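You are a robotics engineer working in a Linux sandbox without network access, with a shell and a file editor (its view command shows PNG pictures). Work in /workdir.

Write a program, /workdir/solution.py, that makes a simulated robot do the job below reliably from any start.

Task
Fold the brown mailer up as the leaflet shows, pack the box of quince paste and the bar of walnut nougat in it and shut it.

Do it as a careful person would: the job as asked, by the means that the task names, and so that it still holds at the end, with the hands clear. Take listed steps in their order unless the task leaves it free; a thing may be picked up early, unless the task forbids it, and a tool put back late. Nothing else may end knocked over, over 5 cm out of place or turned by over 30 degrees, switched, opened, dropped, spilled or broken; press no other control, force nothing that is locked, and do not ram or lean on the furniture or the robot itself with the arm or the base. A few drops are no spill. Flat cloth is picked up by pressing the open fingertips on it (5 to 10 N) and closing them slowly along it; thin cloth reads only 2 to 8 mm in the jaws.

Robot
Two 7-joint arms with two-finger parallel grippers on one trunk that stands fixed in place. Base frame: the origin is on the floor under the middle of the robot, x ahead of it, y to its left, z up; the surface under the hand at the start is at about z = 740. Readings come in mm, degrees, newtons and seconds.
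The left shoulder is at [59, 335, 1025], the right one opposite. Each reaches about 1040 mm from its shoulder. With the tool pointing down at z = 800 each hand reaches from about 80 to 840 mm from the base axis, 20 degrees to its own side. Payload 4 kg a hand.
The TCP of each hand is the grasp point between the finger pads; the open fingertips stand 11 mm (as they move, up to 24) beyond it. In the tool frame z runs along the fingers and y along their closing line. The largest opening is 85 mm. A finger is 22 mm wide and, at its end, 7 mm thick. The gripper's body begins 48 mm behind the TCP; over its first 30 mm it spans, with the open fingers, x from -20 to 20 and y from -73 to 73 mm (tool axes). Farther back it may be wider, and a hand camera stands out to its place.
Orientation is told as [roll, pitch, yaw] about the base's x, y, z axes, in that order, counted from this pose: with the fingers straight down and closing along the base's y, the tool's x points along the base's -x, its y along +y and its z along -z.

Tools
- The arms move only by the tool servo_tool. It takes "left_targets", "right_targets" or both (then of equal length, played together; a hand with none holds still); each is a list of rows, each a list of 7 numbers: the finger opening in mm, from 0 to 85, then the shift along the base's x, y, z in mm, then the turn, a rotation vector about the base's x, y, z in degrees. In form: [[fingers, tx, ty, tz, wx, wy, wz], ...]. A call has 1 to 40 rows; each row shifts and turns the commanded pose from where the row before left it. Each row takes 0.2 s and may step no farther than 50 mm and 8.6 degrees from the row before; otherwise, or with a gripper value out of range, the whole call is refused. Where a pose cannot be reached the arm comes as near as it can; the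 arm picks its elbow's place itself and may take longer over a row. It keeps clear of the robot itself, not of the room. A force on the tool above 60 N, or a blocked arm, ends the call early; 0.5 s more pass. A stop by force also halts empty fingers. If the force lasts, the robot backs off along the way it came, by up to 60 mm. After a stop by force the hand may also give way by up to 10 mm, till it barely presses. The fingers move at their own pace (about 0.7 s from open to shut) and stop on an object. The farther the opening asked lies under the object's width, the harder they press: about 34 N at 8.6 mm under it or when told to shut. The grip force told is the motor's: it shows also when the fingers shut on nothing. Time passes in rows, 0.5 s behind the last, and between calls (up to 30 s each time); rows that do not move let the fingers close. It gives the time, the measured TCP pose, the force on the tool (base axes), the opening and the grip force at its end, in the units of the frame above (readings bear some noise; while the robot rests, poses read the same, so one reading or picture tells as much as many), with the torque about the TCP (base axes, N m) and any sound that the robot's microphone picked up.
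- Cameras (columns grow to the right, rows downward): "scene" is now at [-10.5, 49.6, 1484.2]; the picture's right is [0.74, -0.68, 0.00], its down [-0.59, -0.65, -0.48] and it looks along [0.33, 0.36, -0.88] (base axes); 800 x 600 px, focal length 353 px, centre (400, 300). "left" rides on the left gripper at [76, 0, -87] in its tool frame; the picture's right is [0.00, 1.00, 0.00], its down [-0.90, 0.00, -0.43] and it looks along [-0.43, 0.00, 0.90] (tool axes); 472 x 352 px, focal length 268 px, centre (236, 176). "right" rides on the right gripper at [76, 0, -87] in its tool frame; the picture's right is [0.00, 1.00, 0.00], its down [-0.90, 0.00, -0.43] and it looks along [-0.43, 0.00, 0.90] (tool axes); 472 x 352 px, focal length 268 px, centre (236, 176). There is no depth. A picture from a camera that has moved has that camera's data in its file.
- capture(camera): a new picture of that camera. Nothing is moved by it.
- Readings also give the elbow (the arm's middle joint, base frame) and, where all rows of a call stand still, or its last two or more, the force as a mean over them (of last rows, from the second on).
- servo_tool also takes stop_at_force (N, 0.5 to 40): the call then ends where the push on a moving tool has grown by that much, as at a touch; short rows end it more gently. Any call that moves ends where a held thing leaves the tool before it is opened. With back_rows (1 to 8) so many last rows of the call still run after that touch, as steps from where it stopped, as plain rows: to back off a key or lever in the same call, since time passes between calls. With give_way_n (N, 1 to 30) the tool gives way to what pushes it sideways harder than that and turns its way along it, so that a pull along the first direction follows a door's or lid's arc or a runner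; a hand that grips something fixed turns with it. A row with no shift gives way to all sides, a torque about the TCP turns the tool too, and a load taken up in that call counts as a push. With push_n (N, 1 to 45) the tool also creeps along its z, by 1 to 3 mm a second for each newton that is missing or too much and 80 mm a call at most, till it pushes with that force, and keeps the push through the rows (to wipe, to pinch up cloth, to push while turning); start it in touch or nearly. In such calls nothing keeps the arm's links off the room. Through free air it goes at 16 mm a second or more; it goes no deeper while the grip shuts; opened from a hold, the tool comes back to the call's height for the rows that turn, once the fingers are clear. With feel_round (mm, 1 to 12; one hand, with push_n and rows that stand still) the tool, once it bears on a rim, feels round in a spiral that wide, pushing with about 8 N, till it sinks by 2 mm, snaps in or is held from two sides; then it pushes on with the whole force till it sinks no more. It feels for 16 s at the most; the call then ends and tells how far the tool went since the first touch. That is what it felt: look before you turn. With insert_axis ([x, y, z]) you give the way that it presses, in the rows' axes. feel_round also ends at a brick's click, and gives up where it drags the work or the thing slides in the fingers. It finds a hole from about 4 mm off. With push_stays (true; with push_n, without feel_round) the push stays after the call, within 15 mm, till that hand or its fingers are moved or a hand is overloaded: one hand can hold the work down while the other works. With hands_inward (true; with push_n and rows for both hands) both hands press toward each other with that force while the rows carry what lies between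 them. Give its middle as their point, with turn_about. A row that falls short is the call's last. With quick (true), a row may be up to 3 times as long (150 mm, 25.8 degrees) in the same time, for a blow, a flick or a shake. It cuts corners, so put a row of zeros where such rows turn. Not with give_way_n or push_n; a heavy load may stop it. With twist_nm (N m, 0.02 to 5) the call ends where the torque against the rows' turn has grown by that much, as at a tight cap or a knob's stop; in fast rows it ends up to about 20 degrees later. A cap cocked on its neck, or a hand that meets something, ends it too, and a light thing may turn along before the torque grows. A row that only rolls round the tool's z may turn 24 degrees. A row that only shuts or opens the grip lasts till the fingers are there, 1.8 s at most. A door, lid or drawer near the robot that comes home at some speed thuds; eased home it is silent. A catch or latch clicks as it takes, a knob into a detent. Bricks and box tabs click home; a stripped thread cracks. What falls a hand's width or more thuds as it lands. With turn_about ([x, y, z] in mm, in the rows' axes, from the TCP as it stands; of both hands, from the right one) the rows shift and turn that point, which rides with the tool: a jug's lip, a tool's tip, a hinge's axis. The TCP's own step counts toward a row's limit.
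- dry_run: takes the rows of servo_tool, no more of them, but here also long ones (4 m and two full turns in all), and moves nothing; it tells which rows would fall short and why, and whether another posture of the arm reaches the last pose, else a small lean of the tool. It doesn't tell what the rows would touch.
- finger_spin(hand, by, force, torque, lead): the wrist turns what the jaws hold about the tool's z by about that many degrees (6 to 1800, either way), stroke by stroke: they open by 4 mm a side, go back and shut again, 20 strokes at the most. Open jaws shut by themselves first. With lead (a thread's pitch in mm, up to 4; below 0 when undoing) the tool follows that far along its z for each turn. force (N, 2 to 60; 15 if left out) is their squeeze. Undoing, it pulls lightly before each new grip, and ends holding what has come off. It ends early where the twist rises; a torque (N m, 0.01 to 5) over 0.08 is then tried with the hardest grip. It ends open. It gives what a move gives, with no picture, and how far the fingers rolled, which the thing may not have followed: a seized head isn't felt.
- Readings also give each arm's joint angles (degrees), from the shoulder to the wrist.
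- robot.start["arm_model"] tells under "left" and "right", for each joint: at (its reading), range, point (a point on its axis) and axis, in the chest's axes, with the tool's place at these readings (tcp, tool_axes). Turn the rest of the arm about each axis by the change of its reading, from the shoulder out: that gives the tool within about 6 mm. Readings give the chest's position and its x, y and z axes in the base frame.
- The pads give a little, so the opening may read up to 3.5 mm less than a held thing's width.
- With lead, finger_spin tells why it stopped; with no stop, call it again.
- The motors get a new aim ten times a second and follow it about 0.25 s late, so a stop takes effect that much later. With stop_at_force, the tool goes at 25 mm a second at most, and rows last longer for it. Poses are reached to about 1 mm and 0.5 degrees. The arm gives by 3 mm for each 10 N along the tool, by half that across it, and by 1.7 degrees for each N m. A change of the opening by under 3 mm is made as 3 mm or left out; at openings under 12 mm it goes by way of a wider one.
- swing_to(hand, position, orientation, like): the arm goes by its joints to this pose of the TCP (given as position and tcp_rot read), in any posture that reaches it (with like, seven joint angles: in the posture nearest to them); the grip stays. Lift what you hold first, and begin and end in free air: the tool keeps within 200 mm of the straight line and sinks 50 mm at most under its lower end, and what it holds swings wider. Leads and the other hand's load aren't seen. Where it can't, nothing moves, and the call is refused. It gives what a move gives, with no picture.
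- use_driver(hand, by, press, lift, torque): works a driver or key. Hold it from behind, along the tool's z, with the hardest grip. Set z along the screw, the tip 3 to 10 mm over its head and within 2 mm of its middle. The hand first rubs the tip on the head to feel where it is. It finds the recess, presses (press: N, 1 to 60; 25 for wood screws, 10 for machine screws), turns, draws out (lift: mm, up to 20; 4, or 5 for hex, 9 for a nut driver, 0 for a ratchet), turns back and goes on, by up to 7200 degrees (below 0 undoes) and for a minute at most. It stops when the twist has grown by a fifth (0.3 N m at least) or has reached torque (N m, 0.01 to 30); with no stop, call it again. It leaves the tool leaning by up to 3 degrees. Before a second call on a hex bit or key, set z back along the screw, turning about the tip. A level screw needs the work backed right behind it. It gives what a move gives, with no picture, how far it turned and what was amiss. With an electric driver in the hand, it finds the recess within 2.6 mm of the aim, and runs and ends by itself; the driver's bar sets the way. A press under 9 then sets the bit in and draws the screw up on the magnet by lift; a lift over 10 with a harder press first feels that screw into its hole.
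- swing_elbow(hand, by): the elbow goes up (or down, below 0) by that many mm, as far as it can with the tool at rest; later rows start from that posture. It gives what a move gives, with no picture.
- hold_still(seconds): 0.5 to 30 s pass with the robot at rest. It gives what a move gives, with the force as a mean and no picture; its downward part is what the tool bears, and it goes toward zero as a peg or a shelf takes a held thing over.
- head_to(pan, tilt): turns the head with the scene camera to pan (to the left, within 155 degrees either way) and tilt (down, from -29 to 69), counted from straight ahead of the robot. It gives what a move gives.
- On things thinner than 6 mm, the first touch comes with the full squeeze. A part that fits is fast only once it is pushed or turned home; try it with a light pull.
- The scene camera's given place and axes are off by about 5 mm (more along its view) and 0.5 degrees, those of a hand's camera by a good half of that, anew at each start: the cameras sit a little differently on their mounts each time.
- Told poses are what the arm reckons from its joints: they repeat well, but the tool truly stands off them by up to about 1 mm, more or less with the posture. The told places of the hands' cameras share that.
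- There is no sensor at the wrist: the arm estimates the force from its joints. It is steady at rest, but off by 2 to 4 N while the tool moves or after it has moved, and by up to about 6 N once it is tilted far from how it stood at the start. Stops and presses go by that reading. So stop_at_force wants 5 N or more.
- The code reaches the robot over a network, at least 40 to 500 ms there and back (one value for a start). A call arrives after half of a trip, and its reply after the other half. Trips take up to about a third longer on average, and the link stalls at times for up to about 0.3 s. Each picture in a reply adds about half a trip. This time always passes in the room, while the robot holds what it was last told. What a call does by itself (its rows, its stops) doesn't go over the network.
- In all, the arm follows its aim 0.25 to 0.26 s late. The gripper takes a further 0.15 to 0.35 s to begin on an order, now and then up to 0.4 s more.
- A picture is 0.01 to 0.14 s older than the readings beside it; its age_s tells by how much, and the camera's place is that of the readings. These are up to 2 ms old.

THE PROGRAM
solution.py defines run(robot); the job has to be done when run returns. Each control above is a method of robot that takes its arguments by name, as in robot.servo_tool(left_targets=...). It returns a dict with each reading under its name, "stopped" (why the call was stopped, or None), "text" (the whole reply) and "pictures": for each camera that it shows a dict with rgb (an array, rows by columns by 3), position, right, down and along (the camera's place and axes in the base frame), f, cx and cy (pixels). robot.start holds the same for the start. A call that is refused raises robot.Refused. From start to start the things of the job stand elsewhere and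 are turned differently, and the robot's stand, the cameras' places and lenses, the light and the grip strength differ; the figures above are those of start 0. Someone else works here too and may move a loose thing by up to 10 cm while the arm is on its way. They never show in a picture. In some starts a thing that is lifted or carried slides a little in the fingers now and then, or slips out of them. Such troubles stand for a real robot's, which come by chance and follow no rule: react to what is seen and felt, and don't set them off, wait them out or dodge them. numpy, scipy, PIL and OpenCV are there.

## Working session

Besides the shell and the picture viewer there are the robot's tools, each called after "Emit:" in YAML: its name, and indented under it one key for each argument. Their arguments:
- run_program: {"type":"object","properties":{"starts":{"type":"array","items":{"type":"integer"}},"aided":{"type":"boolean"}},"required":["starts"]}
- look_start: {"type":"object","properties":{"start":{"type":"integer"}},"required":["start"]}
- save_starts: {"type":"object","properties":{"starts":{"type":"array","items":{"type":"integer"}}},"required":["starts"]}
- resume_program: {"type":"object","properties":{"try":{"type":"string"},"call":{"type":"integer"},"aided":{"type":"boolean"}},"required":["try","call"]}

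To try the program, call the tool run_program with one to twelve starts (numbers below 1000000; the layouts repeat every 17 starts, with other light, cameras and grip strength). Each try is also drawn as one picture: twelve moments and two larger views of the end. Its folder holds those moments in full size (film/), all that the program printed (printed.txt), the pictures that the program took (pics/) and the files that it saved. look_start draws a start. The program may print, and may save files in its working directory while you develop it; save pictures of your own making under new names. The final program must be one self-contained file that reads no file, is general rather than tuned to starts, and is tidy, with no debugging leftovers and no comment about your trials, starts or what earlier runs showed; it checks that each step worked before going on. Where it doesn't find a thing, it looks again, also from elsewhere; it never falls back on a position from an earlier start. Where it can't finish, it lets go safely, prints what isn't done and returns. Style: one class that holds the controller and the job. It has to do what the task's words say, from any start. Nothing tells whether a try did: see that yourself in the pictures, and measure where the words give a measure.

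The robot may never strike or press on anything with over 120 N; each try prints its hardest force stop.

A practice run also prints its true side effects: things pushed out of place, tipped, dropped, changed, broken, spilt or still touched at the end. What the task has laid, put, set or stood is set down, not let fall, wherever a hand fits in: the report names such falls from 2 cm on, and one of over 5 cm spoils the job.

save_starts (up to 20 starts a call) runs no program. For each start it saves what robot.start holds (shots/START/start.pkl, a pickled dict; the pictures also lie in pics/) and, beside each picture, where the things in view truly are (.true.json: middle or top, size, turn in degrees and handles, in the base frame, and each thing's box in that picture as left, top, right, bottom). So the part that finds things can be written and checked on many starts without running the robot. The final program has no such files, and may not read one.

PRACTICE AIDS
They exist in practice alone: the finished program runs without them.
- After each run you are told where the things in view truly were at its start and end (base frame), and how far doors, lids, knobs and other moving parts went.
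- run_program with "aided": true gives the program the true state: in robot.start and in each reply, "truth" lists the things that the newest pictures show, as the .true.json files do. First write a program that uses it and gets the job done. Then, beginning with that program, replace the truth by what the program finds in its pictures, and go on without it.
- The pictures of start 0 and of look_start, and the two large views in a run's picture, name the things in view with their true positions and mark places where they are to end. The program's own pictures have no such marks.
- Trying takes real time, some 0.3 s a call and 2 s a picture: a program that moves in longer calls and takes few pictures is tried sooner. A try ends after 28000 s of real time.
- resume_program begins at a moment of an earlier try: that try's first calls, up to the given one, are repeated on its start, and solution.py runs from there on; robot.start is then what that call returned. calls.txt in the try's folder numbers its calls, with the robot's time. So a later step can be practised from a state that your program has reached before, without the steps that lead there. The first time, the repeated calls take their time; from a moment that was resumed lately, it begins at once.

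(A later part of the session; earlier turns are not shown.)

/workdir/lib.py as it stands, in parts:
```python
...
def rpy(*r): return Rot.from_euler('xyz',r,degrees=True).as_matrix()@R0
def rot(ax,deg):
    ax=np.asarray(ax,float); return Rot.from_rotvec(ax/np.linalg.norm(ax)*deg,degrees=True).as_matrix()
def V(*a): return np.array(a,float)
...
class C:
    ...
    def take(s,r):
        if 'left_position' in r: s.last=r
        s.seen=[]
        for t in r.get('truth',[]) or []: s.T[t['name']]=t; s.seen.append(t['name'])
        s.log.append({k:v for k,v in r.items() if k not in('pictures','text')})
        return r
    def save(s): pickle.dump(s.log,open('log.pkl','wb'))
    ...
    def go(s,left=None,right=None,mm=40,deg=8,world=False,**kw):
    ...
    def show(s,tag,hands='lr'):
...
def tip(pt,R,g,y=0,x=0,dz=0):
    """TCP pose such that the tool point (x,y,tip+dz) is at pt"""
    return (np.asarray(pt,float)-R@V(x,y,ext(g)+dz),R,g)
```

Emit:
resume_program:
  try: "015_start5"
  call: 85
  aided: true

```text
start 5: the program ran to its end; ended at 228 s after 22 calls; force stops 0; side effects: gift is still touched; picture: runs/016_start5/film.png
truly, at the start (base frame, mm): brown mailer middle [368.0, 281.0, 741.0], turned -101.0 degrees; box of quince paste middle [404.0, -133.0, 753.0], turned -89.0 degrees; brown mailer inside top [372.0, 280.0, 743.0], turned -101.0 degrees; bar of walnut nougat middle [418.0, -256.0, 753.0], turned -78.0 degrees; brown mailer left back ear middle [476.0, 377.0, 741.0], turned to 0.0 degrees (shut 90.0, open 0.0); brown mailer left wall top middle [399.0, 440.0, 741.0], turned to 0.0 degrees (shut 90.0, open 0.0); brown mailer left outer wall middle [392.0, 405.0, 741.0], turned to -0.0 degrees (shut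 90.0, open 0.0); brown mailer left inner wall middle [406.0, 475.0, 741.0], turned to 0.0 degrees (shut 90.0, open 0.0); brown mailer right inner wall middle [331.0, 88.0, 741.0], turned to 0.0 degrees (shut 90.0, open 0.0); brown mailer left lid wing middle [562.0, 352.0, 741.0], turned to 0.0 degrees (shut 90.0, open 0.0); brown mailer right wall top middle [338.0, 122.0, 741.0], turned to 0.0 degrees (shut 90.0, open 0.0); brown mailer back wall middle [456.0, 264.0, 741.0], turned to -0.0 degrees (shut 90.0, open 0.0); walnut sweets tray middle [412.0, -201.0, 746.0], turned -173.0 degrees; brown mailer left front ear middle [304.0, 411.0, 741.0], turned to -0.0 degrees (shut 90.0, open 0.0); brown mailer lid middle [542.0, 248.0, 741.0], turned to -0.0 degrees (shut 90.0, open 0.0); brown mailer right outer wall middle [344.0, 157.0, 741.0], turned to -0.0 degrees (shut 90.0, open 0.0)
truly, at the end (base frame, mm): brown mailer middle [384.0, 278.0, 741.0], turned -101.0 degrees; box of quince paste middle [404.0, -133.0, 753.0], turned -89.0 degrees; brown mailer inside top [388.0, 277.0, 743.0], turned -101.0 degrees; bar of walnut nougat middle [418.0, -256.0, 753.0], turned -78.0 degrees; brown mailer left outer wall middle [407.0, 401.0, 742.0], turned to 0.0 degrees (shut 90.0, open 0.0); brown mailer left back ear middle [491.0, 374.0, 742.0], turned to 0.0 degrees (shut 90.0, open 0.0); brown mailer front wall middle [304.0, 293.0, 761.0], turned to 38.3 degrees (shut 90.0, open 0.0); brown mailer left wall top middle [414.0, 437.0, 742.0], turned to 0.0 degrees (shut 90.0, open 0.0); brown mailer right front ear middle [282.0, 180.0, 760.0], turned to -3.8 degrees (shut 90.0, open 0.0); brown mailer right outer wall middle [361.0, 154.0, 742.0], turned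 to 0.0 degrees (shut 90.0, open 0.0); brown mailer back wall middle [472.0, 261.0, 741.0], turned to 0.0 degrees (shut 90.0, open 0.0); brown mailer left front ear middle [325.0, 406.0, 760.0], turned to -3.8 degrees (shut 90.0, open 0.0); brown mailer left inner wall middle [421.0, 471.0, 742.0], turned to -0.0 degrees (shut 90.0, open 0.0); brown mailer right wall top middle [354.0, 119.0, 742.0], turned to -0.0 degrees (shut 90.0, open 0.0); brown mailer right back ear middle [449.0, 148.0, 742.0], turned to 0.0 degrees (shut 90.0, open 0.0); brown mailer left lid wing middle [577.0, 349.0, 742.0], turned to 0.0 degrees (shut 90.0, open 0.0)
truly, parts that move: brown mailer left back ear turns from 90 (shut) to 0 (open) degrees: 0 at the start, 0 to 0 on the way, 0 at the end; brown mailer left wall top turns from 90 (shut) to 0 (open) degrees: 0 at the start, 0 to 0 on the way, 0 at the end; brown mailer left outer wall turns from 90 (shut) to 0 (open) degrees: -0 at the start, -0 to -0 on the way, 0 at the end; brown mailer left inner wall turns from 90 (shut) to 0 (open) degrees: 0 at the start, 0 to 0 on the way, -0 at the end; brown mailer right inner wall turns from 90 (shut) to 0 (open) degrees: 0 at the start, 0 to 0 on the way, 0 at the end; brown mailer left lid wing turns from 90 (shut) to 0 (open) degrees: 0 at the start, 0 to 0 on the way, 0 at the end; brown mailer right wall top turns from 90 (shut) to 0 (open) degrees: 0 at the start, 0 to 0 on the way, -0 at the end; brown mailer back wall turns from 90 (shut) to 0 (open) degrees: -0 at the start, -0 to -0 on the way, 0 at the end
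.4, -28.0, 103.8] e=5.4 F[-0.9, 0.0, -1.3] g50.0/0.0 | m[12, 0, 1] y-0 t0 F=66
[5] behind | r [-113.7, -54.4, 69.2] e=6.2 F[-0.5, 1.1, -1.6] g0.0/30.1 | m[12, 0, 1] y-0 t0 F=66
[6] push 130 | l [40.5, 86.2, 28.1] e=8.3 F[-3.8, 0.3, 21.4] g0.0/27.1 | r [-40.6, -54.6, 62.1] e=5.0 F[-2.9, -1.1, 0.5] g0.0/26.6 | m[12, 0, 1] y-0 t0 F=114
[7]   rel | r [-97.6, -54.9, 63.2] e=6.3 F[0.3, 0.9, -0.8] g0.0/29.4 | m[13, -1, 1] y1 t0 F=66
[8] push 145 | l [40.8, 86.3, 28.0] e=8.2 F[-3.5, 0.2, 21.3] g0.0/27.2 | r [-31.1, -54.2, 53.9] e=4.1 F[-3.5, 1.8, 2.3] g0.0/26.8 | m[13, -1, 1] y1 t0 F=131
[9]   rel | r [-98.1, -54.8, 63.3] e=6.5 F[-0.7, 0.3, -2.1] g0.0/30.2 | m[14, 0, 1] y1 t0 F=70
[10] push 160 | l [40.9, 86.3, 28.0] e=8.2 F[-2.8, 0.4, 20.6] g0.0/27.1 | r [-26.9, -54.3, 49.0] e=7.7 F[-5.3, -3.2, 13.3] g0.0/26.8 | m[14, 0, 1] y1 t0 F=140 lfe=-8 rfe=-8
[11]   rel | r [-98.2, -54.6, 63.4] e=6.5 F[-0.1, 1.5, -2.0] g0.0/29.0 | m[14, 0, 1] y1 t0 F=76 lfe=-1 rfe=-1
[12] push 175 | l [40.8, 86.0, 27.7] e=7.9 F[-2.5, 0.6, 20.4] g0.0/26.9 | r [-25.0, -54.1, 45.3] e=15.6 F[-8.4, -8.2, 26.9] g0.0/26.8 | m[14, 0, 1] y1 t0 F=146 lfe=-21 rfe=-21
[13]   rel | r [-97.8, -55.4, 63.4] e=6.3 F[-1.0, 0.9, -2.0] g0.0/29.8 | m[14, 0, 1] y1 t0 F=81 lfe=-12 rfe=-12
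[14] inside | r [-2.7, -55.5, 69.5] e=5.4 F[-1.1, 0.9, -2.4] g0.0/29.4 | m[14, 0, 1] y1 t0 F=81 lfe=-12 rfe=-12
[15] unfold 80 | l [40.9, 86.2, 27.6] e=7.8 F[-2.9, 0.6, 21.2] g0.0/26.8 | r [-56.2, -55.2, 70.5] e=5.8 F[1.2, 0.3, -2.0] g0.0/30.2 | m[14, 0, 2] y1 t0 F=59 lfe=-9 rfe=-9
[16]   rel | r [-24.2, -55.8, 63.9] e=6.3 F[-0.9, 0.3, -1.8] g0.0/29.6 | m[14, 0, 1] y1 t0 F=63 lfe=-9 rfe=-9
[17] unfold 60 | l [40.9, 86.3, 27.6] e=7.8 F[-2.9, 0.8, 20.9] g0.0/26.6 | r [-72.3, -55.2, 64.9] e=5.7 F[-0.3, -0.5, -0.5] g0.0/29.8 | m[13, -1, 1] y1 t0 F=42 lfe=-4 rfe=-4
[18]   rel | r [-23.9, -55.2, 64.4] e=5.7 F[-2.5, 0.2, -1.1] g0.0/29.8 | m[13, -1, 1] y1 t0 F=63 lfe=-8 rfe=-8
[19] unfold 40 | l [40.9, 86.4, 27.6] e=7.9 F[-2.9, 0.9, 20.7] g0.0/27.5 | r [-86.6, -55.3, 54.0] e=6.2 F[0.6, 0.5, -0.7] g0.0/29.4 | m[13, 0, 1] y-0 t0 F=26 lfe=-2 rfe=-2
[20]   rel | r [-24.7, -54.8, 64.9] e=5.8 F[-0.1, -1.1, -2.9] g0.0/29.7 | m[13, 0, 1] y-0 t0 F=54 lfe=-7 rfe=-7
[21] unfold 20 | l [40.9, 86.4, 27.5] e=7.8 F[-2.8, 0.9, 20.4] g0.0/27.2 | r [-96.1, -55.6, 40.4] e=5.6 F[-0.3, -0.4, 0.8] g0.0/28.3 | m[13, 0, 1] y-0 t0 F=12 lfe=-1 rfe=-1
[22]   rel | r [-24.1, -55.6, 64.3] e=5.9 F[-2.6, -0.6, -2.3] g0.0/29.4 | m[13, 0, 1] y-0 t0 F=38 lfe=-4 rfe=-4
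```

```bash
cd /workdir; ./last | cut -c1-320 | head -12
```

```text
[2] up | r [-55.1, -27.8, 103.4] e=5.5 F[-1.2, 0.3, -1.2] g50.0/0.1 | m[12, 0, 2] y-0 t0 F=66
[4] pin | l [40.4, 86.1, 28.1] e=8.3 F[-4.1, 0.1, 21.6] g0.0/26.8 | r [-55.4, -28.0, 103.8] e=5.4 F[-0.9, 0.0, -1.3] g50.0/0.0 | m[12, 0, 1] y-0 t0 F=66
[5] behind | r [-113.7, -54.4, 69.2] e=6.2 F[-0.5, 1.1, -1.6] g0.0/30.1 | m[12, 0, 1] y-0 t0 F=66
[6] push 130 | l [40.5, 86.2, 28.1] e=8.3 F[-3.8, 0.3, 21.4] g0.0/27.1 | r [-40.6, -54.6, 62.1] e=5.0 F[-2.9, -1.1, 0.5] g0.0/26.6 | m[12, 0, 1] y-0 t0 F=114
[7]   rel | r [-97.6, -54.9, 63.2] e=6.3 F[0.3, 0.9, -0.8] g0.0/29.4 | m[13, -1, 1] y1 t0 F=66
[8] push 145 | l [40.8, 86.3, 28.0] e=8.2 F[-3.5, 0.2, 21.3] g0.0/27.2 | r [-31.1, -54.2, 53.9] e=4.1 F[-3.5, 1.8, 2.3] g0.0/26.8 | m[13, -1, 1] y1 t0 F=131
[9]   rel | r [-98.1, -54.8, 63.3] e=6.5 F[-0.7, 0.3, -2.1] g0.0/30.2 | m[14, 0, 1] y1 t0 F=70
[10] push 160 | l [40.9, 86.3, 28.0] e=8.2 F[-2.8, 0.4, 20.6] g0.0/27.1 | r [-26.9, -54.3, 49.0] e=7.7 F[-5.3, -3.2, 13.3] g0.0/26.8 | m[14, 0, 1] y1 t0 F=140 lfe=-8 rfe=-8
[11]   rel | r [-98.2, -54.6, 63.4] e=6.5 F[-0.1, 1.5, -2.0] g0.0/29.0 | m[14, 0, 1] y1 t0 F=76 lfe=-1 rfe=-1
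[12] push 175 | l [40.8, 86.0, 27.7] e=7.9 F[-2.5, 0.6, 20.4] g0.0/26.9 | r [-25.0, -54.1, 45.3] e=15.6 F[-8.4, -8.2, 26.9] g0.0/26.8 | m[14, 0, 1] y1 t0 F=146 lfe=-21 rfe=-21
[13]   rel | r [-97.8, -55.4, 63.4] e=6.3 F[-1.0, 0.9, -2.0] g0.0/29.8 | m[14, 0, 1] y1 t0 F=81 lfe=-12 rfe=-12
[14] inside | r [-2.7, -55.5, 69.5] e=5.4 F[-1.1, 0.9, -2.4] g0.0/29.4 | m[14, 0, 1] y1 t0 F=81 lfe=-12 rfe=-12
```

```bash
cd /workdir; cat > ex/e7.py <<'E'
def run(robot):
    c=C(robot); c.o=V(384,278,740); c.a=-10.8; c.M=rot(Z,c.a); c.cmd['left'][2]=0; c.cmd['right'][2]=0
    def K(th,r=50,off=12,y=-25):
        t=np.radians(th); u=V(-np.cos(t),0,np.sin(t)); n=V(np.sin(t),0,np.cos(t))
        return V(-56.5,y,1.5)+u*r-n*off
    D=rpy(0,0,0)
    def P(th,r=50):
        q=K(th,r,1.5,y=-55); return tip(q,D,0,x=-11)
    for top,hold in ((120,0),(120,5),(120,30),(120,30),(132,0),(132,30)):
        c.go(right=[P(t) for t in np.linspace(70,top,6)],mm=20); c.show(f'push {top}','r')
        if hold: c.take(robot.hold_still(seconds=hold))
        c.go(right=[P(t) for t in np.linspace(top,55,6)],mm=20); c.show(f'  rel after {hold}','r')
    c.take(robot.hold_still(seconds=30)); c.show('later','r')
    # hand-to-hand guard
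    c.go(right=(V(-100,-55,150),D,0),left=(V(40,86,150),D,0))
    c.go(right=(V(500,-100,1000),D,0),left=(V(500,200,1000),D,0),world=True)
    import re
    def probe(tag,RL,RR,g=0,dz=0):
        c.go(right=(V(500,-100,1000),RR,g),left=(V(500,150,1000+dz),RL,g),world=True)
        r=robot.dry_run(left_targets=[[g,0,-6,0,0,0,0]]*40)
        m=re.search(r'row (\d+)',r['text'])
        print(tag,250-6*int(m.group(1)) if m else None, r['text'][:200] if tag=='vv' else '')
    probe('vv',D,D)
    probe('vv open',D,D,85)
    probe('vv x-on',rpy(0,0,-90),rpy(0,0,90))
    for t in (15,30,45):
        probe(f'v/{t}',rpy(0,0,-90),rot(X,t)@rpy(0,0,90))
        probe(f'v/{t} dz50',rpy(0,0,-90),rot(X,t)@rpy(0,0,90),dz=50)
    probe('30/30',rot(X,-30)@rpy(0,0,-90),rot(X,30)@rpy(0,0,90))
    probe('0/45 y-on',D,rot(X,45)@D)
    probe('0/45 y-on open',D,rot(X,45)@D,85)
    c.save()
E
./mk e7
```

```text
(no output)
```

Emit:
resume_program:
  try: "016_start5"
  call: 92
  aided: true

```text
start 5: the program ran to its end; ended at 356 s after 43 calls; force stops 0; side effects: none; picture: runs/017_start5/film.png
truly, at the start (base frame, mm): brown mailer middle [368.0, 281.0, 741.0], turned -101.0 degrees; box of quince paste middle [404.0, -133.0, 753.0], turned -89.0 degrees; brown mailer inside top [372.0, 280.0, 743.0], turned -101.0 degrees; bar of walnut nougat middle [418.0, -256.0, 753.0], turned -78.0 degrees; brown mailer left back ear middle [476.0, 377.0, 741.0], turned to 0.0 degrees (shut 90.0, open 0.0); brown mailer left wall top middle [399.0, 440.0, 741.0], turned to 0.0 degrees (shut 90.0, open 0.0); brown mailer left outer wall middle [392.0, 405.0, 741.0], turned to -0.0 degrees (shut 90.0, open 0.0); brown mailer left inner wall middle [406.0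, 475.0, 741.0], turned to 0.0 degrees (shut 90.0, open 0.0); brown mailer right inner wall middle [331.0, 88.0, 741.0], turned to 0.0 degrees (shut 90.0, open 0.0); brown mailer left lid wing middle [562.0, 352.0, 741.0], turned to 0.0 degrees (shut 90.0, open 0.0); brown mailer right wall top middle [338.0, 122.0, 741.0], turned to 0.0 degrees (shut 90.0, open 0.0); brown mailer back wall middle [456.0, 264.0, 741.0], turned to -0.0 degrees (shut 90.0, open 0.0); walnut sweets tray middle [412.0, -201.0, 746.0], turned -173.0 degrees; brown mailer left front ear middle [304.0, 411.0, 741.0], turned to -0.0 degrees (shut 90.0, open 0.0); brown mailer lid middle [542.0, 248.0, 741.0], turned to -0.0 degrees (shut 90.0, open 0.0); brown mailer right outer wall middle [344.0, 157.0, 741.0], turned to -0.0 degrees (shut 90.0, open 0.0)
truly, at the end (base frame, mm): brown mailer middle [387.0, 276.0, 742.0], turned -99.0 degrees; box of quince paste middle [404.0, -133.0, 753.0], turned -89.0 degrees; brown mailer inside top [391.0, 275.0, 743.0], turned -99.0 degrees; bar of walnut nougat middle [418.0, -256.0, 753.0], turned -78.0 degrees; brown mailer right back ear middle [455.0, 149.0, 742.0], turned to 0.0 degrees (shut 90.0, open 0.0); brown mailer right lid wing middle [545.0, 143.0, 742.0], turned to 0.0 degrees (shut 90.0, open 0.0); brown mailer back wall middle [475.0, 262.0, 742.0], turned to -0.0 degrees (shut 90.0, open 0.0); brown mailer lid middle [561.0, 248.0, 742.0], turned to -0.0 degrees (shut 90.0, open 0.0); brown mailer right outer wall middle [367.0, 152.0, 742.0], turned to 0.0 degrees (shut 90.0, open 0.0); walnut sweets tray middle [412.0, -201.0, 746.0], turned -173.0 degrees; brown mailer right wall top middle [361.0, 116.0, 742.0], turned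 to -0.0 degrees (shut 90.0, open 0.0); brown mailer right front ear middle [306.0, 172.0, 772.0], turned to 0.0 degrees (shut 90.0, open 0.0); brown mailer right inner wall middle [356.0, 81.0, 742.0], turned to 0.0 degrees (shut 90.0, open 0.0); brown mailer tuck flap middle [644.0, 235.0, 742.0], turned to 0.0 degrees (shut 90.0, open 0.0); brown mailer front wall middle [323.0, 286.0, 773.0], turned to 76.2 degrees (shut 90.0, open 0.0); brown mailer left lid wing middle [578.0, 353.0, 742.0], turned to 0.0 degrees (shut 90.0, open 0.0)
truly, parts that move: brown mailer left back ear turns from 90 (shut) to 0 (open) degrees: 0 at the start, 0 to 0 on the way, 0 at the end; brown mailer left wall top turns from 90 (shut) to 0 (open) degrees: 0 at the start, 0 to 0 on the way, 0 at the end; brown mailer left outer wall turns from 90 (shut) to 0 (open) degrees: -0 at the start, -0 to -0 on the way, 0 at the end; brown mailer left inner wall turns from 90 (shut) to 0 (open) degrees: 0 at the start, 0 to 0 on the way, -0 at the end; brown mailer right inner wall turns from 90 (shut) to 0 (open) degrees: 0 at the start, 0 to 0 on the way, 0 at the end; brown mailer left lid wing turns from 90 (shut) to 0 (open) degrees: 0 at the start, 0 to 0 on the way, 0 at the end; brown mailer right wall top turns from 90 (shut) to 0 (open) degrees: 0 at the start, 0 to 0 on the way, -0 at the end; brown mailer back wall turns from 90 (shut) to 0 (open) degrees: -0 at the start, -0 to -0 on the way, -0 at the end
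[1] push 120 | r [-43.3, -55.1, 71.1] e=1.5 F[-2.9, 0.3, 0.0] g0.0/27.0 | m[1, -1, 1] y1 t0 F=118
[2]   rel after 0 | r [-96.6, -55.1, 66.0] e=0.9 F[0.0, -1.3, 0.0] g0.0/29.7 | m[1, -1, 1] y1 t0 F=67
[3] push 120 | r [-42.9, -54.7, 70.7] e=1.4 F[-2.4, 0.6, 0.6] g0.0/27.1 | m[1, -1, 1] y1 t0 F=118
[5]   rel after 5 | r [-97.1, -55.2, 66.2] e=0.6 F[0.0, 1.5, -2.2] g0.0/29.8 | m[1, -1, 1] y1 t0 F=68
[6] push 120 | r [-43.4, -54.8, 71.1] e=1.5 F[-3.9, 2.5, 1.2] g0.0/26.6 | m[2, -2, 1] y2 t0 F=116
[8]   rel after 30 | r [-96.5, -54.6, 65.6] e=1.0 F[-0.4, -0.6, -1.7] g0.0/29.5 | m[2, -2, 1] y2 t0 F=68
[9] push 120 | r [-43.0, -54.7, 71.2] e=1.7 F[-2.9, 1.4, 1.3] g0.0/29.9 | m[2, -2, 1] y2 t0 F=116
[11]   rel after 30 | r [-97.0, -55.0, 65.4] e=0.5 F[-0.6, 0.9, -1.4] g0.0/29.7 | m[2, -2, 1] y2 t0 F=68
[12] push 132 | r [-33.7, -54.9, 65.0] e=1.9 F[-3.0, 0.9, 0.9] g0.0/29.6 | m[3, -1, 1] y2 t0 F=128
[13]   rel after 0 | r [-96.7, -55.3, 65.5] e=0.8 F[-1.0, 0.1, -1.3] g0.0/29.8 | m[3, -1, 1] y2 t0 F=70
[14] push 132 | r [-34.0, -55.1, 64.4] e=1.3 F[-3.5, 1.0, 1.7] g0.0/26.6 | m[3, -1, 1] y2 t0 F=128
[16]   rel after 30 | r [-96.3, -55.2, 66.0] e=1.2 F[-0.5, 1.5, -1.3] g0.0/29.9 | m[3, -1, 1] y2 t0 F=76
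[17] later | r [-96.1, -54.9, 66.2] e=1.4 F[-0.3, 1.3, -1.4] g0.0/29.8 | m[3, -1, 1] y2 t0 F=76
vv 88 left hand would fall short: row 27, 28, 29, 30, 31, 32, 33, 34, 35, 36, 37, 38, 39, 40 (row 27: the arm would meet the other arm; short by 6.0 mm and 0.0 degrees; no clear posture reaches the last pos
vv open 88 
vv x-on 88 
v/15 82 
v/15 dz50 76 
v/30 58 
v/30 dz50 40 
v/45 22 
v/45 dz50 16 
30/30 None 
0/45 y-on 226 
0/45 y-on open 226
```

```bash
cd /workdir && ls -la . ex runs && cat lib.py && cat mont.py util.py geo.py mk last
```

```text
.:
total 64
drwxr-xr-x  7 agent agent 4096 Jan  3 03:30 .
drwxr-xr-x 22 root  root  4096 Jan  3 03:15 ..
drwxr-xr-x  2 agent agent 4096 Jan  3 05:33 ex
-rw-r--r--  1 agent agent 1117 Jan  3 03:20 geo.py
-rwxr-xr-x  1 agent agent   54 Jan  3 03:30 last
-rw-r--r--  1 agent agent 4491 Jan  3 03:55 lib.py
-rwxr-xr-x  1 agent agent   46 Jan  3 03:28 mk
-rw-r--r--  1 agent agent  780 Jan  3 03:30 mont.py
drwxr-xr-x  2 agent agent 4096 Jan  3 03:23 pics
drwxr-xr-x 18 agent agent 4096 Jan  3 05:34 runs
drwxr-xr-x 19 agent agent 4096 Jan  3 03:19 shots
-rw-r--r--  1 agent agent 6140 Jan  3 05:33 solution.py
drwxr-xr-x  3 agent agent 4096 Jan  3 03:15 start0
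-rw-r--r--  1 agent agent  736 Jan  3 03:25 util.py

ex:
total 36
drwxr-xr-x 2 agent agent 4096 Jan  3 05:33 .
drwxr-xr-x 7 agent agent 4096 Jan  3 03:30 ..
-rw-r--r-- 1 agent agent 1159 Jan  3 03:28 e1.py
-rw-r--r-- 1 agent agent  968 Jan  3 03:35 e2.py
-rw-r--r-- 1 agent agent 1073 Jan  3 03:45 e3.py
-rw-r--r-- 1 agent agent 1035 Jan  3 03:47 e4.py
-rw-r--r-- 1 agent agent 1969 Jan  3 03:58 e5.py
-rw-r--r-- 1 agent agent 1312 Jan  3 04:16 e6.py
-rw-r--r-- 1 agent agent 1649 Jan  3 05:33 e7.py

runs:
total 72
drwxr-xr-x 18 agent agent 4096 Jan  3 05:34 .
drwxr-xr-x  7 agent agent 4096 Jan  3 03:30 ..
drwxr-xr-x  4 agent agent 4096 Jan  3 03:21 002_start0
drwxr-xr-x  4 agent agent 4096 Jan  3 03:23 003_start0
drwxr-xr-x  4 agent agent 4096 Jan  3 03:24 004_start0
drwxr-xr-x  4 agent agent 4096 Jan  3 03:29 005_start5
drwxr-xr-x  4 agent agent 4096 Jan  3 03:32 006_start0
drwxr-xr-x  4 agent agent 4096 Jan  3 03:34 007_start0
drwxr-xr-x  4 agent agent 4096 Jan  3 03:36 008_start0
drwxr-xr-x  4 agent agent 4096 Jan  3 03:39 009_start5
drwxr-xr-x  4 agent agent 4096 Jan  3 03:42 010_start5
drwxr-xr-x  4 agent agent 4096 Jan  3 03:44 011_start5
drwxr-xr-x  4 agent agent 4096 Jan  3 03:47 012_start5
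drwxr-xr-x  4 agent agent 4096 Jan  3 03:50 013_start5
drwxr-xr-x  4 agent agent 4096 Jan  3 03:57 014_start5
drwxr-xr-x  4 agent agent 4096 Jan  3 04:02 015_start5
drwxr-xr-x  3 agent agent 4096 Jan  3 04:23 016_start5
drwxr-xr-x  3 agent agent 4096 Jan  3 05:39 017_start5
import numpy as np, pickle
from scipy.spatial.transform import Rotation as Rot
R0=np.diag([-1.,1,-1])
def rpy(*r): return Rot.from_euler('xyz',r,degrees=True).as_matrix()@R0
def rot(ax,deg):
    ax=np.asarray(ax,float); return Rot.from_rotvec(ax/np.linalg.norm(ax)*deg,degrees=True).as_matrix()
def V(*a): return np.array(a,float)
X,Y,Z=np.eye(3)
def frame(z,y):
    z=np.asarray(z,float); z=z/np.linalg.norm(z); y=np.asarray(y,float); y=y-z*(y@z); y/=np.linalg.norm(y)
    return np.stack([np.cross(y,z),y,z],1)
SHORT={'back wall':'B','front wall':'F','right back ear':'rbe','left back ear':'lbe','right front ear':'rfe','left front ear':'lfe','right outer wall':'rO','left outer wall':'lO','right wall top':'rT','left wall top':'lT','right inner wall':'rI','left inner wall':'lI','lid':'L','right lid wing':'rW','left lid wing':'lW','tuck flap':'T'}
class C:
    def __init__(s,robot):
        s.r=robot; s.last=robot.start; s.cmd={}; s.T={}; s.log=[]
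        for h in('left','right'):
            s.sync(h); s.cmd[h][2]=min(85,max(0,s.last[h+'_finger_gap']))
        s.take(robot.start)
    def take(s,r):
        if 'left_position' in r: s.last=r
        s.seen=[]
        for t in r.get('truth',[]) or []: s.T[t['name']]=t; s.seen.append(t['name'])
        s.log.append({k:v for k,v in r.items() if k not in('pictures','text')})
        return r
    def save(s): pickle.dump(s.log,open('log.pkl','wb'))
    def pose(s,h): return np.array(s.last[h+'_position']),rpy(*s.last[h+'_tcp_rot'])
    def sync(s,h):
        p,R=s.pose(h); g=s.cmd[h][2] if h in s.cmd else 85; s.cmd[h]=[p,R,g]
    def mailer(s):
        m=s.T['brown mailer']; a=m['yaw']+90
        for n in('tuck flap','lid','back wall'):
            t=s.T.get('brown mailer '+n)
            if t and 'brown mailer '+n in s.seen and abs(t['pivot'][2]-741)<2 and n!='back wall':
                d=np.array(t['pivot'])-m['centre']; a=np.degrees(np.arctan2(d[1],d[0])); break
        s.o=V(m['centre'][0],m['centre'][1],740); s.M=rot(Z,a); s.a=a
    def W(s,p,R,g): return (s.o+s.M@np.asarray(p,float),s.M@R,g)
    def rows(s,h,ways,mm,deg):
        out=[];p0,Ra,g0=s.cmd[h]
        for p,R,g in ways:
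            w=Rot.from_matrix(R@Ra.T).as_rotvec(degrees=True); d=p-p0
            out.append([d,w,g0,g,max(1,int(np.ceil(max(np.linalg.norm(d)/mm,np.linalg.norm(w)/deg)-1e-6)))]); p0,Ra,g0=p,R,g
        return out
    def go(s,left=None,right=None,mm=40,deg=8,world=False,**kw):
        ways={h:[(w if world else s.W(*w)) for w in (ws if isinstance(ws,list) else [ws])] for h,ws in(('left',left),('right',right)) if ws is not None}
        segs={h:s.rows(h,w,mm,deg) for h,w in ways.items()}
        ns=np.max([[g[4] for g in sg] for sg in segs.values()],0)
        rows={h:[[float(g[3]),*(g[0]/n),*(g[1]/n)] for g,n in zip(sg,ns) for k in range(n)] for h,sg in segs.items()}
        N=int(sum(ns))
        for i in range(0,N,40):
            r=s.take(s.r.servo_tool(**{h+'_targets':[[float(x) for x in q] for q in v[i:i+40]] for h,v in rows.items()},**kw))
            if r['stopped'] or 'out of reach' in r['text']: break
        for h,w in ways.items():
            s.cmd[h]=list(w[-1])
            if 'push_n' in kw or h+' hand out of reach' in r['text']: s.sync(h)
        if r['stopped']: s.sync('left'); s.sync('right')
        return r
    def local(s,h):
        p,R=s.pose(h); return s.M.T@(p-s.o),s.M.T@R
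    def ang(s):
        return ' '.join(f"{SHORT[n[13:]]}={s.T[n]['now']:.0f}" for n in sorted(s.seen) if n[13:] in SHORT and abs(s.T[n]['now'])>0.4)
    def show(s,tag,hands='lr'):
        r=s.last; t=f"[{len(s.log)-1}] {tag}"
        for h in('left','right'):
            if h[0] in hands:
                p,R=s.local(h); t+=f" | {h[0]} {np.round(p,1).tolist()} e={np.linalg.norm(s.pose(h)[0]-s.cmd[h][0]):.1f} F{np.round(s.M.T@r[h+'_force'],1).tolist()} g{r[h+'_finger_gap']}/{r[h+'_gripper_force']}"
        m=s.T['brown mailer']
        t+=f" | m{np.round(s.M.T@(np.array(m['centre'])-s.o)).astype(int).tolist()} y{m['yaw']+90-s.a:.0f} t{m['tilt']} {s.ang()}"
        if r['stopped']: t+=' STOP '+str(r['stopped'])[:90]
        for l in r['text'].split('\n'):
            if 'sound' in l or 'short' in l: t+=' !! '+l[:200]
        print(t)
    def cap(s,c='scene'): return s.take(s.r.capture(camera=c))
def ext(g): return np.sqrt(57**2-(g/2-5.5)**2)-32.6
def tip(pt,R,g,y=0,x=0,dz=0):
    """TCP pose such that the tool point (x,y,tip+dz) is at pt"""
    return (np.asarray(pt,float)-R@V(x,y,ext(g)+dz),R,g)
import sys,glob
from PIL import Image,ImageDraw
run=sys.argv[1]
if run=='l': run=sorted(glob.glob('runs/*/'))[-1]
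else: run=sorted(glob.glob(f'runs/{run}*/'))[-1]
pat=sys.argv[2] if len(sys.argv)>2 else 'left'
fs=[f for f in sorted(glob.glob(run+'pics/*.png')) if any(p in f for p in pat.split(',')) and '/000_' not in f]
if len(sys.argv)>3: fs=eval('fs['+sys.argv[3]+']')
w,h=472,352
cols=min(4,len(fs)); rows=(len(fs)+cols-1)//cols
W=Image.new('RGB',(w*cols,h*rows))
for i,f in enumerate(fs):
    im=Image.open(f).convert('RGB')
    if im.size!=(w,h): im=im.crop((164,124,164+w,124+h))
    im=im.point(lambda v:int(255*(v/255)**0.7)); ImageDraw.Draw(im).text((4,4),f.split('/')[-1],fill=(0,255,255))
    W.paste(im,((i%cols)*w,(i//cols)*h))
W.save('pics/a.png'); print(len(fs))
import json,numpy as np,cv2,glob,os
from PIL import Image
def load(path):
    c=json.load(open(path.replace('.png','.json')))
    c={k:np.array(v) if isinstance(v,list) else v for k,v in c.items()}
    c['rgb']=np.array(Image.open(path).convert('RGB'))
    return c
def proj(c,P):
    d=np.asarray(P,float)-c['position']; z=d@c['along']
    return np.stack([c['cx']+c['f']*(d@c['right'])/z,c['cy']+c['f']*(d@c['down'])/z],-1)
def rect(c,o,a,xs,ys,z,s):
    X,Y=np.meshgrid(np.arange(xs[1],xs[0],-1/s),np.arange(ys[1],ys[0],-1/s),indexing='ij')
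    P=np.stack([o[0]+X*np.cos(a)-Y*np.sin(a),o[1]+X*np.sin(a)+Y*np.cos(a),X*0+z],-1)
    uv=proj(c,P).astype(np.float32)-0.5
    return cv2.remap(c['rgb'],uv[...,0],uv[...,1],cv2.INTER_CUBIC)
import json,pickle,numpy as np,collections
acc=collections.defaultdict(lambda: collections.defaultdict(list))
for s in range(17):
    T={}
    for c in ['scene','left','right']:
        for t in json.load(open(f'shots/{s}/pics/000_{c}.true.json'))['things']: T[t['name']]=t
    m=T['brown mailer']; c=np.array(m['centre']); 
    # refine yaw from pivots
    if 'brown mailer lid' in T:
        d=np.array(T['brown mailer lid']['centre'])-c
        a=np.arctan2(d[1],d[0])
    else: a=np.radians(m['yaw']+90)
    R=np.array([[np.cos(a),np.sin(a),0],[-np.sin(a),np.cos(a),0],[0,0,1]])
    for n,t in T.items():
        if 'mailer' in n:
            for k in ['centre','pivot','top']:
                if k in t: acc[n][k].append(R@(np.array(t[k])-c))
            if 'axis' in t: acc[n]['axis'].append(R@np.array(t['axis']))
            if 'handles' in t: acc[n]['handle'].append(R@(np.array(t['handles'][0])-c))
            if 'shut_open' in t: acc[n]['so'].append(t['shut_open']+[t['now']])
for n in sorted(acc):
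    print(n,{k:np.round(np.mean(v,0),1).tolist() for k,v in acc[n].items()},len(acc[n].get('centre',[])))
#!/bin/bash
cat lib.py ex/$1.py > solution.py
#!/bin/bash
cat $(ls -d runs/* | tail -1)/printed.txt
```

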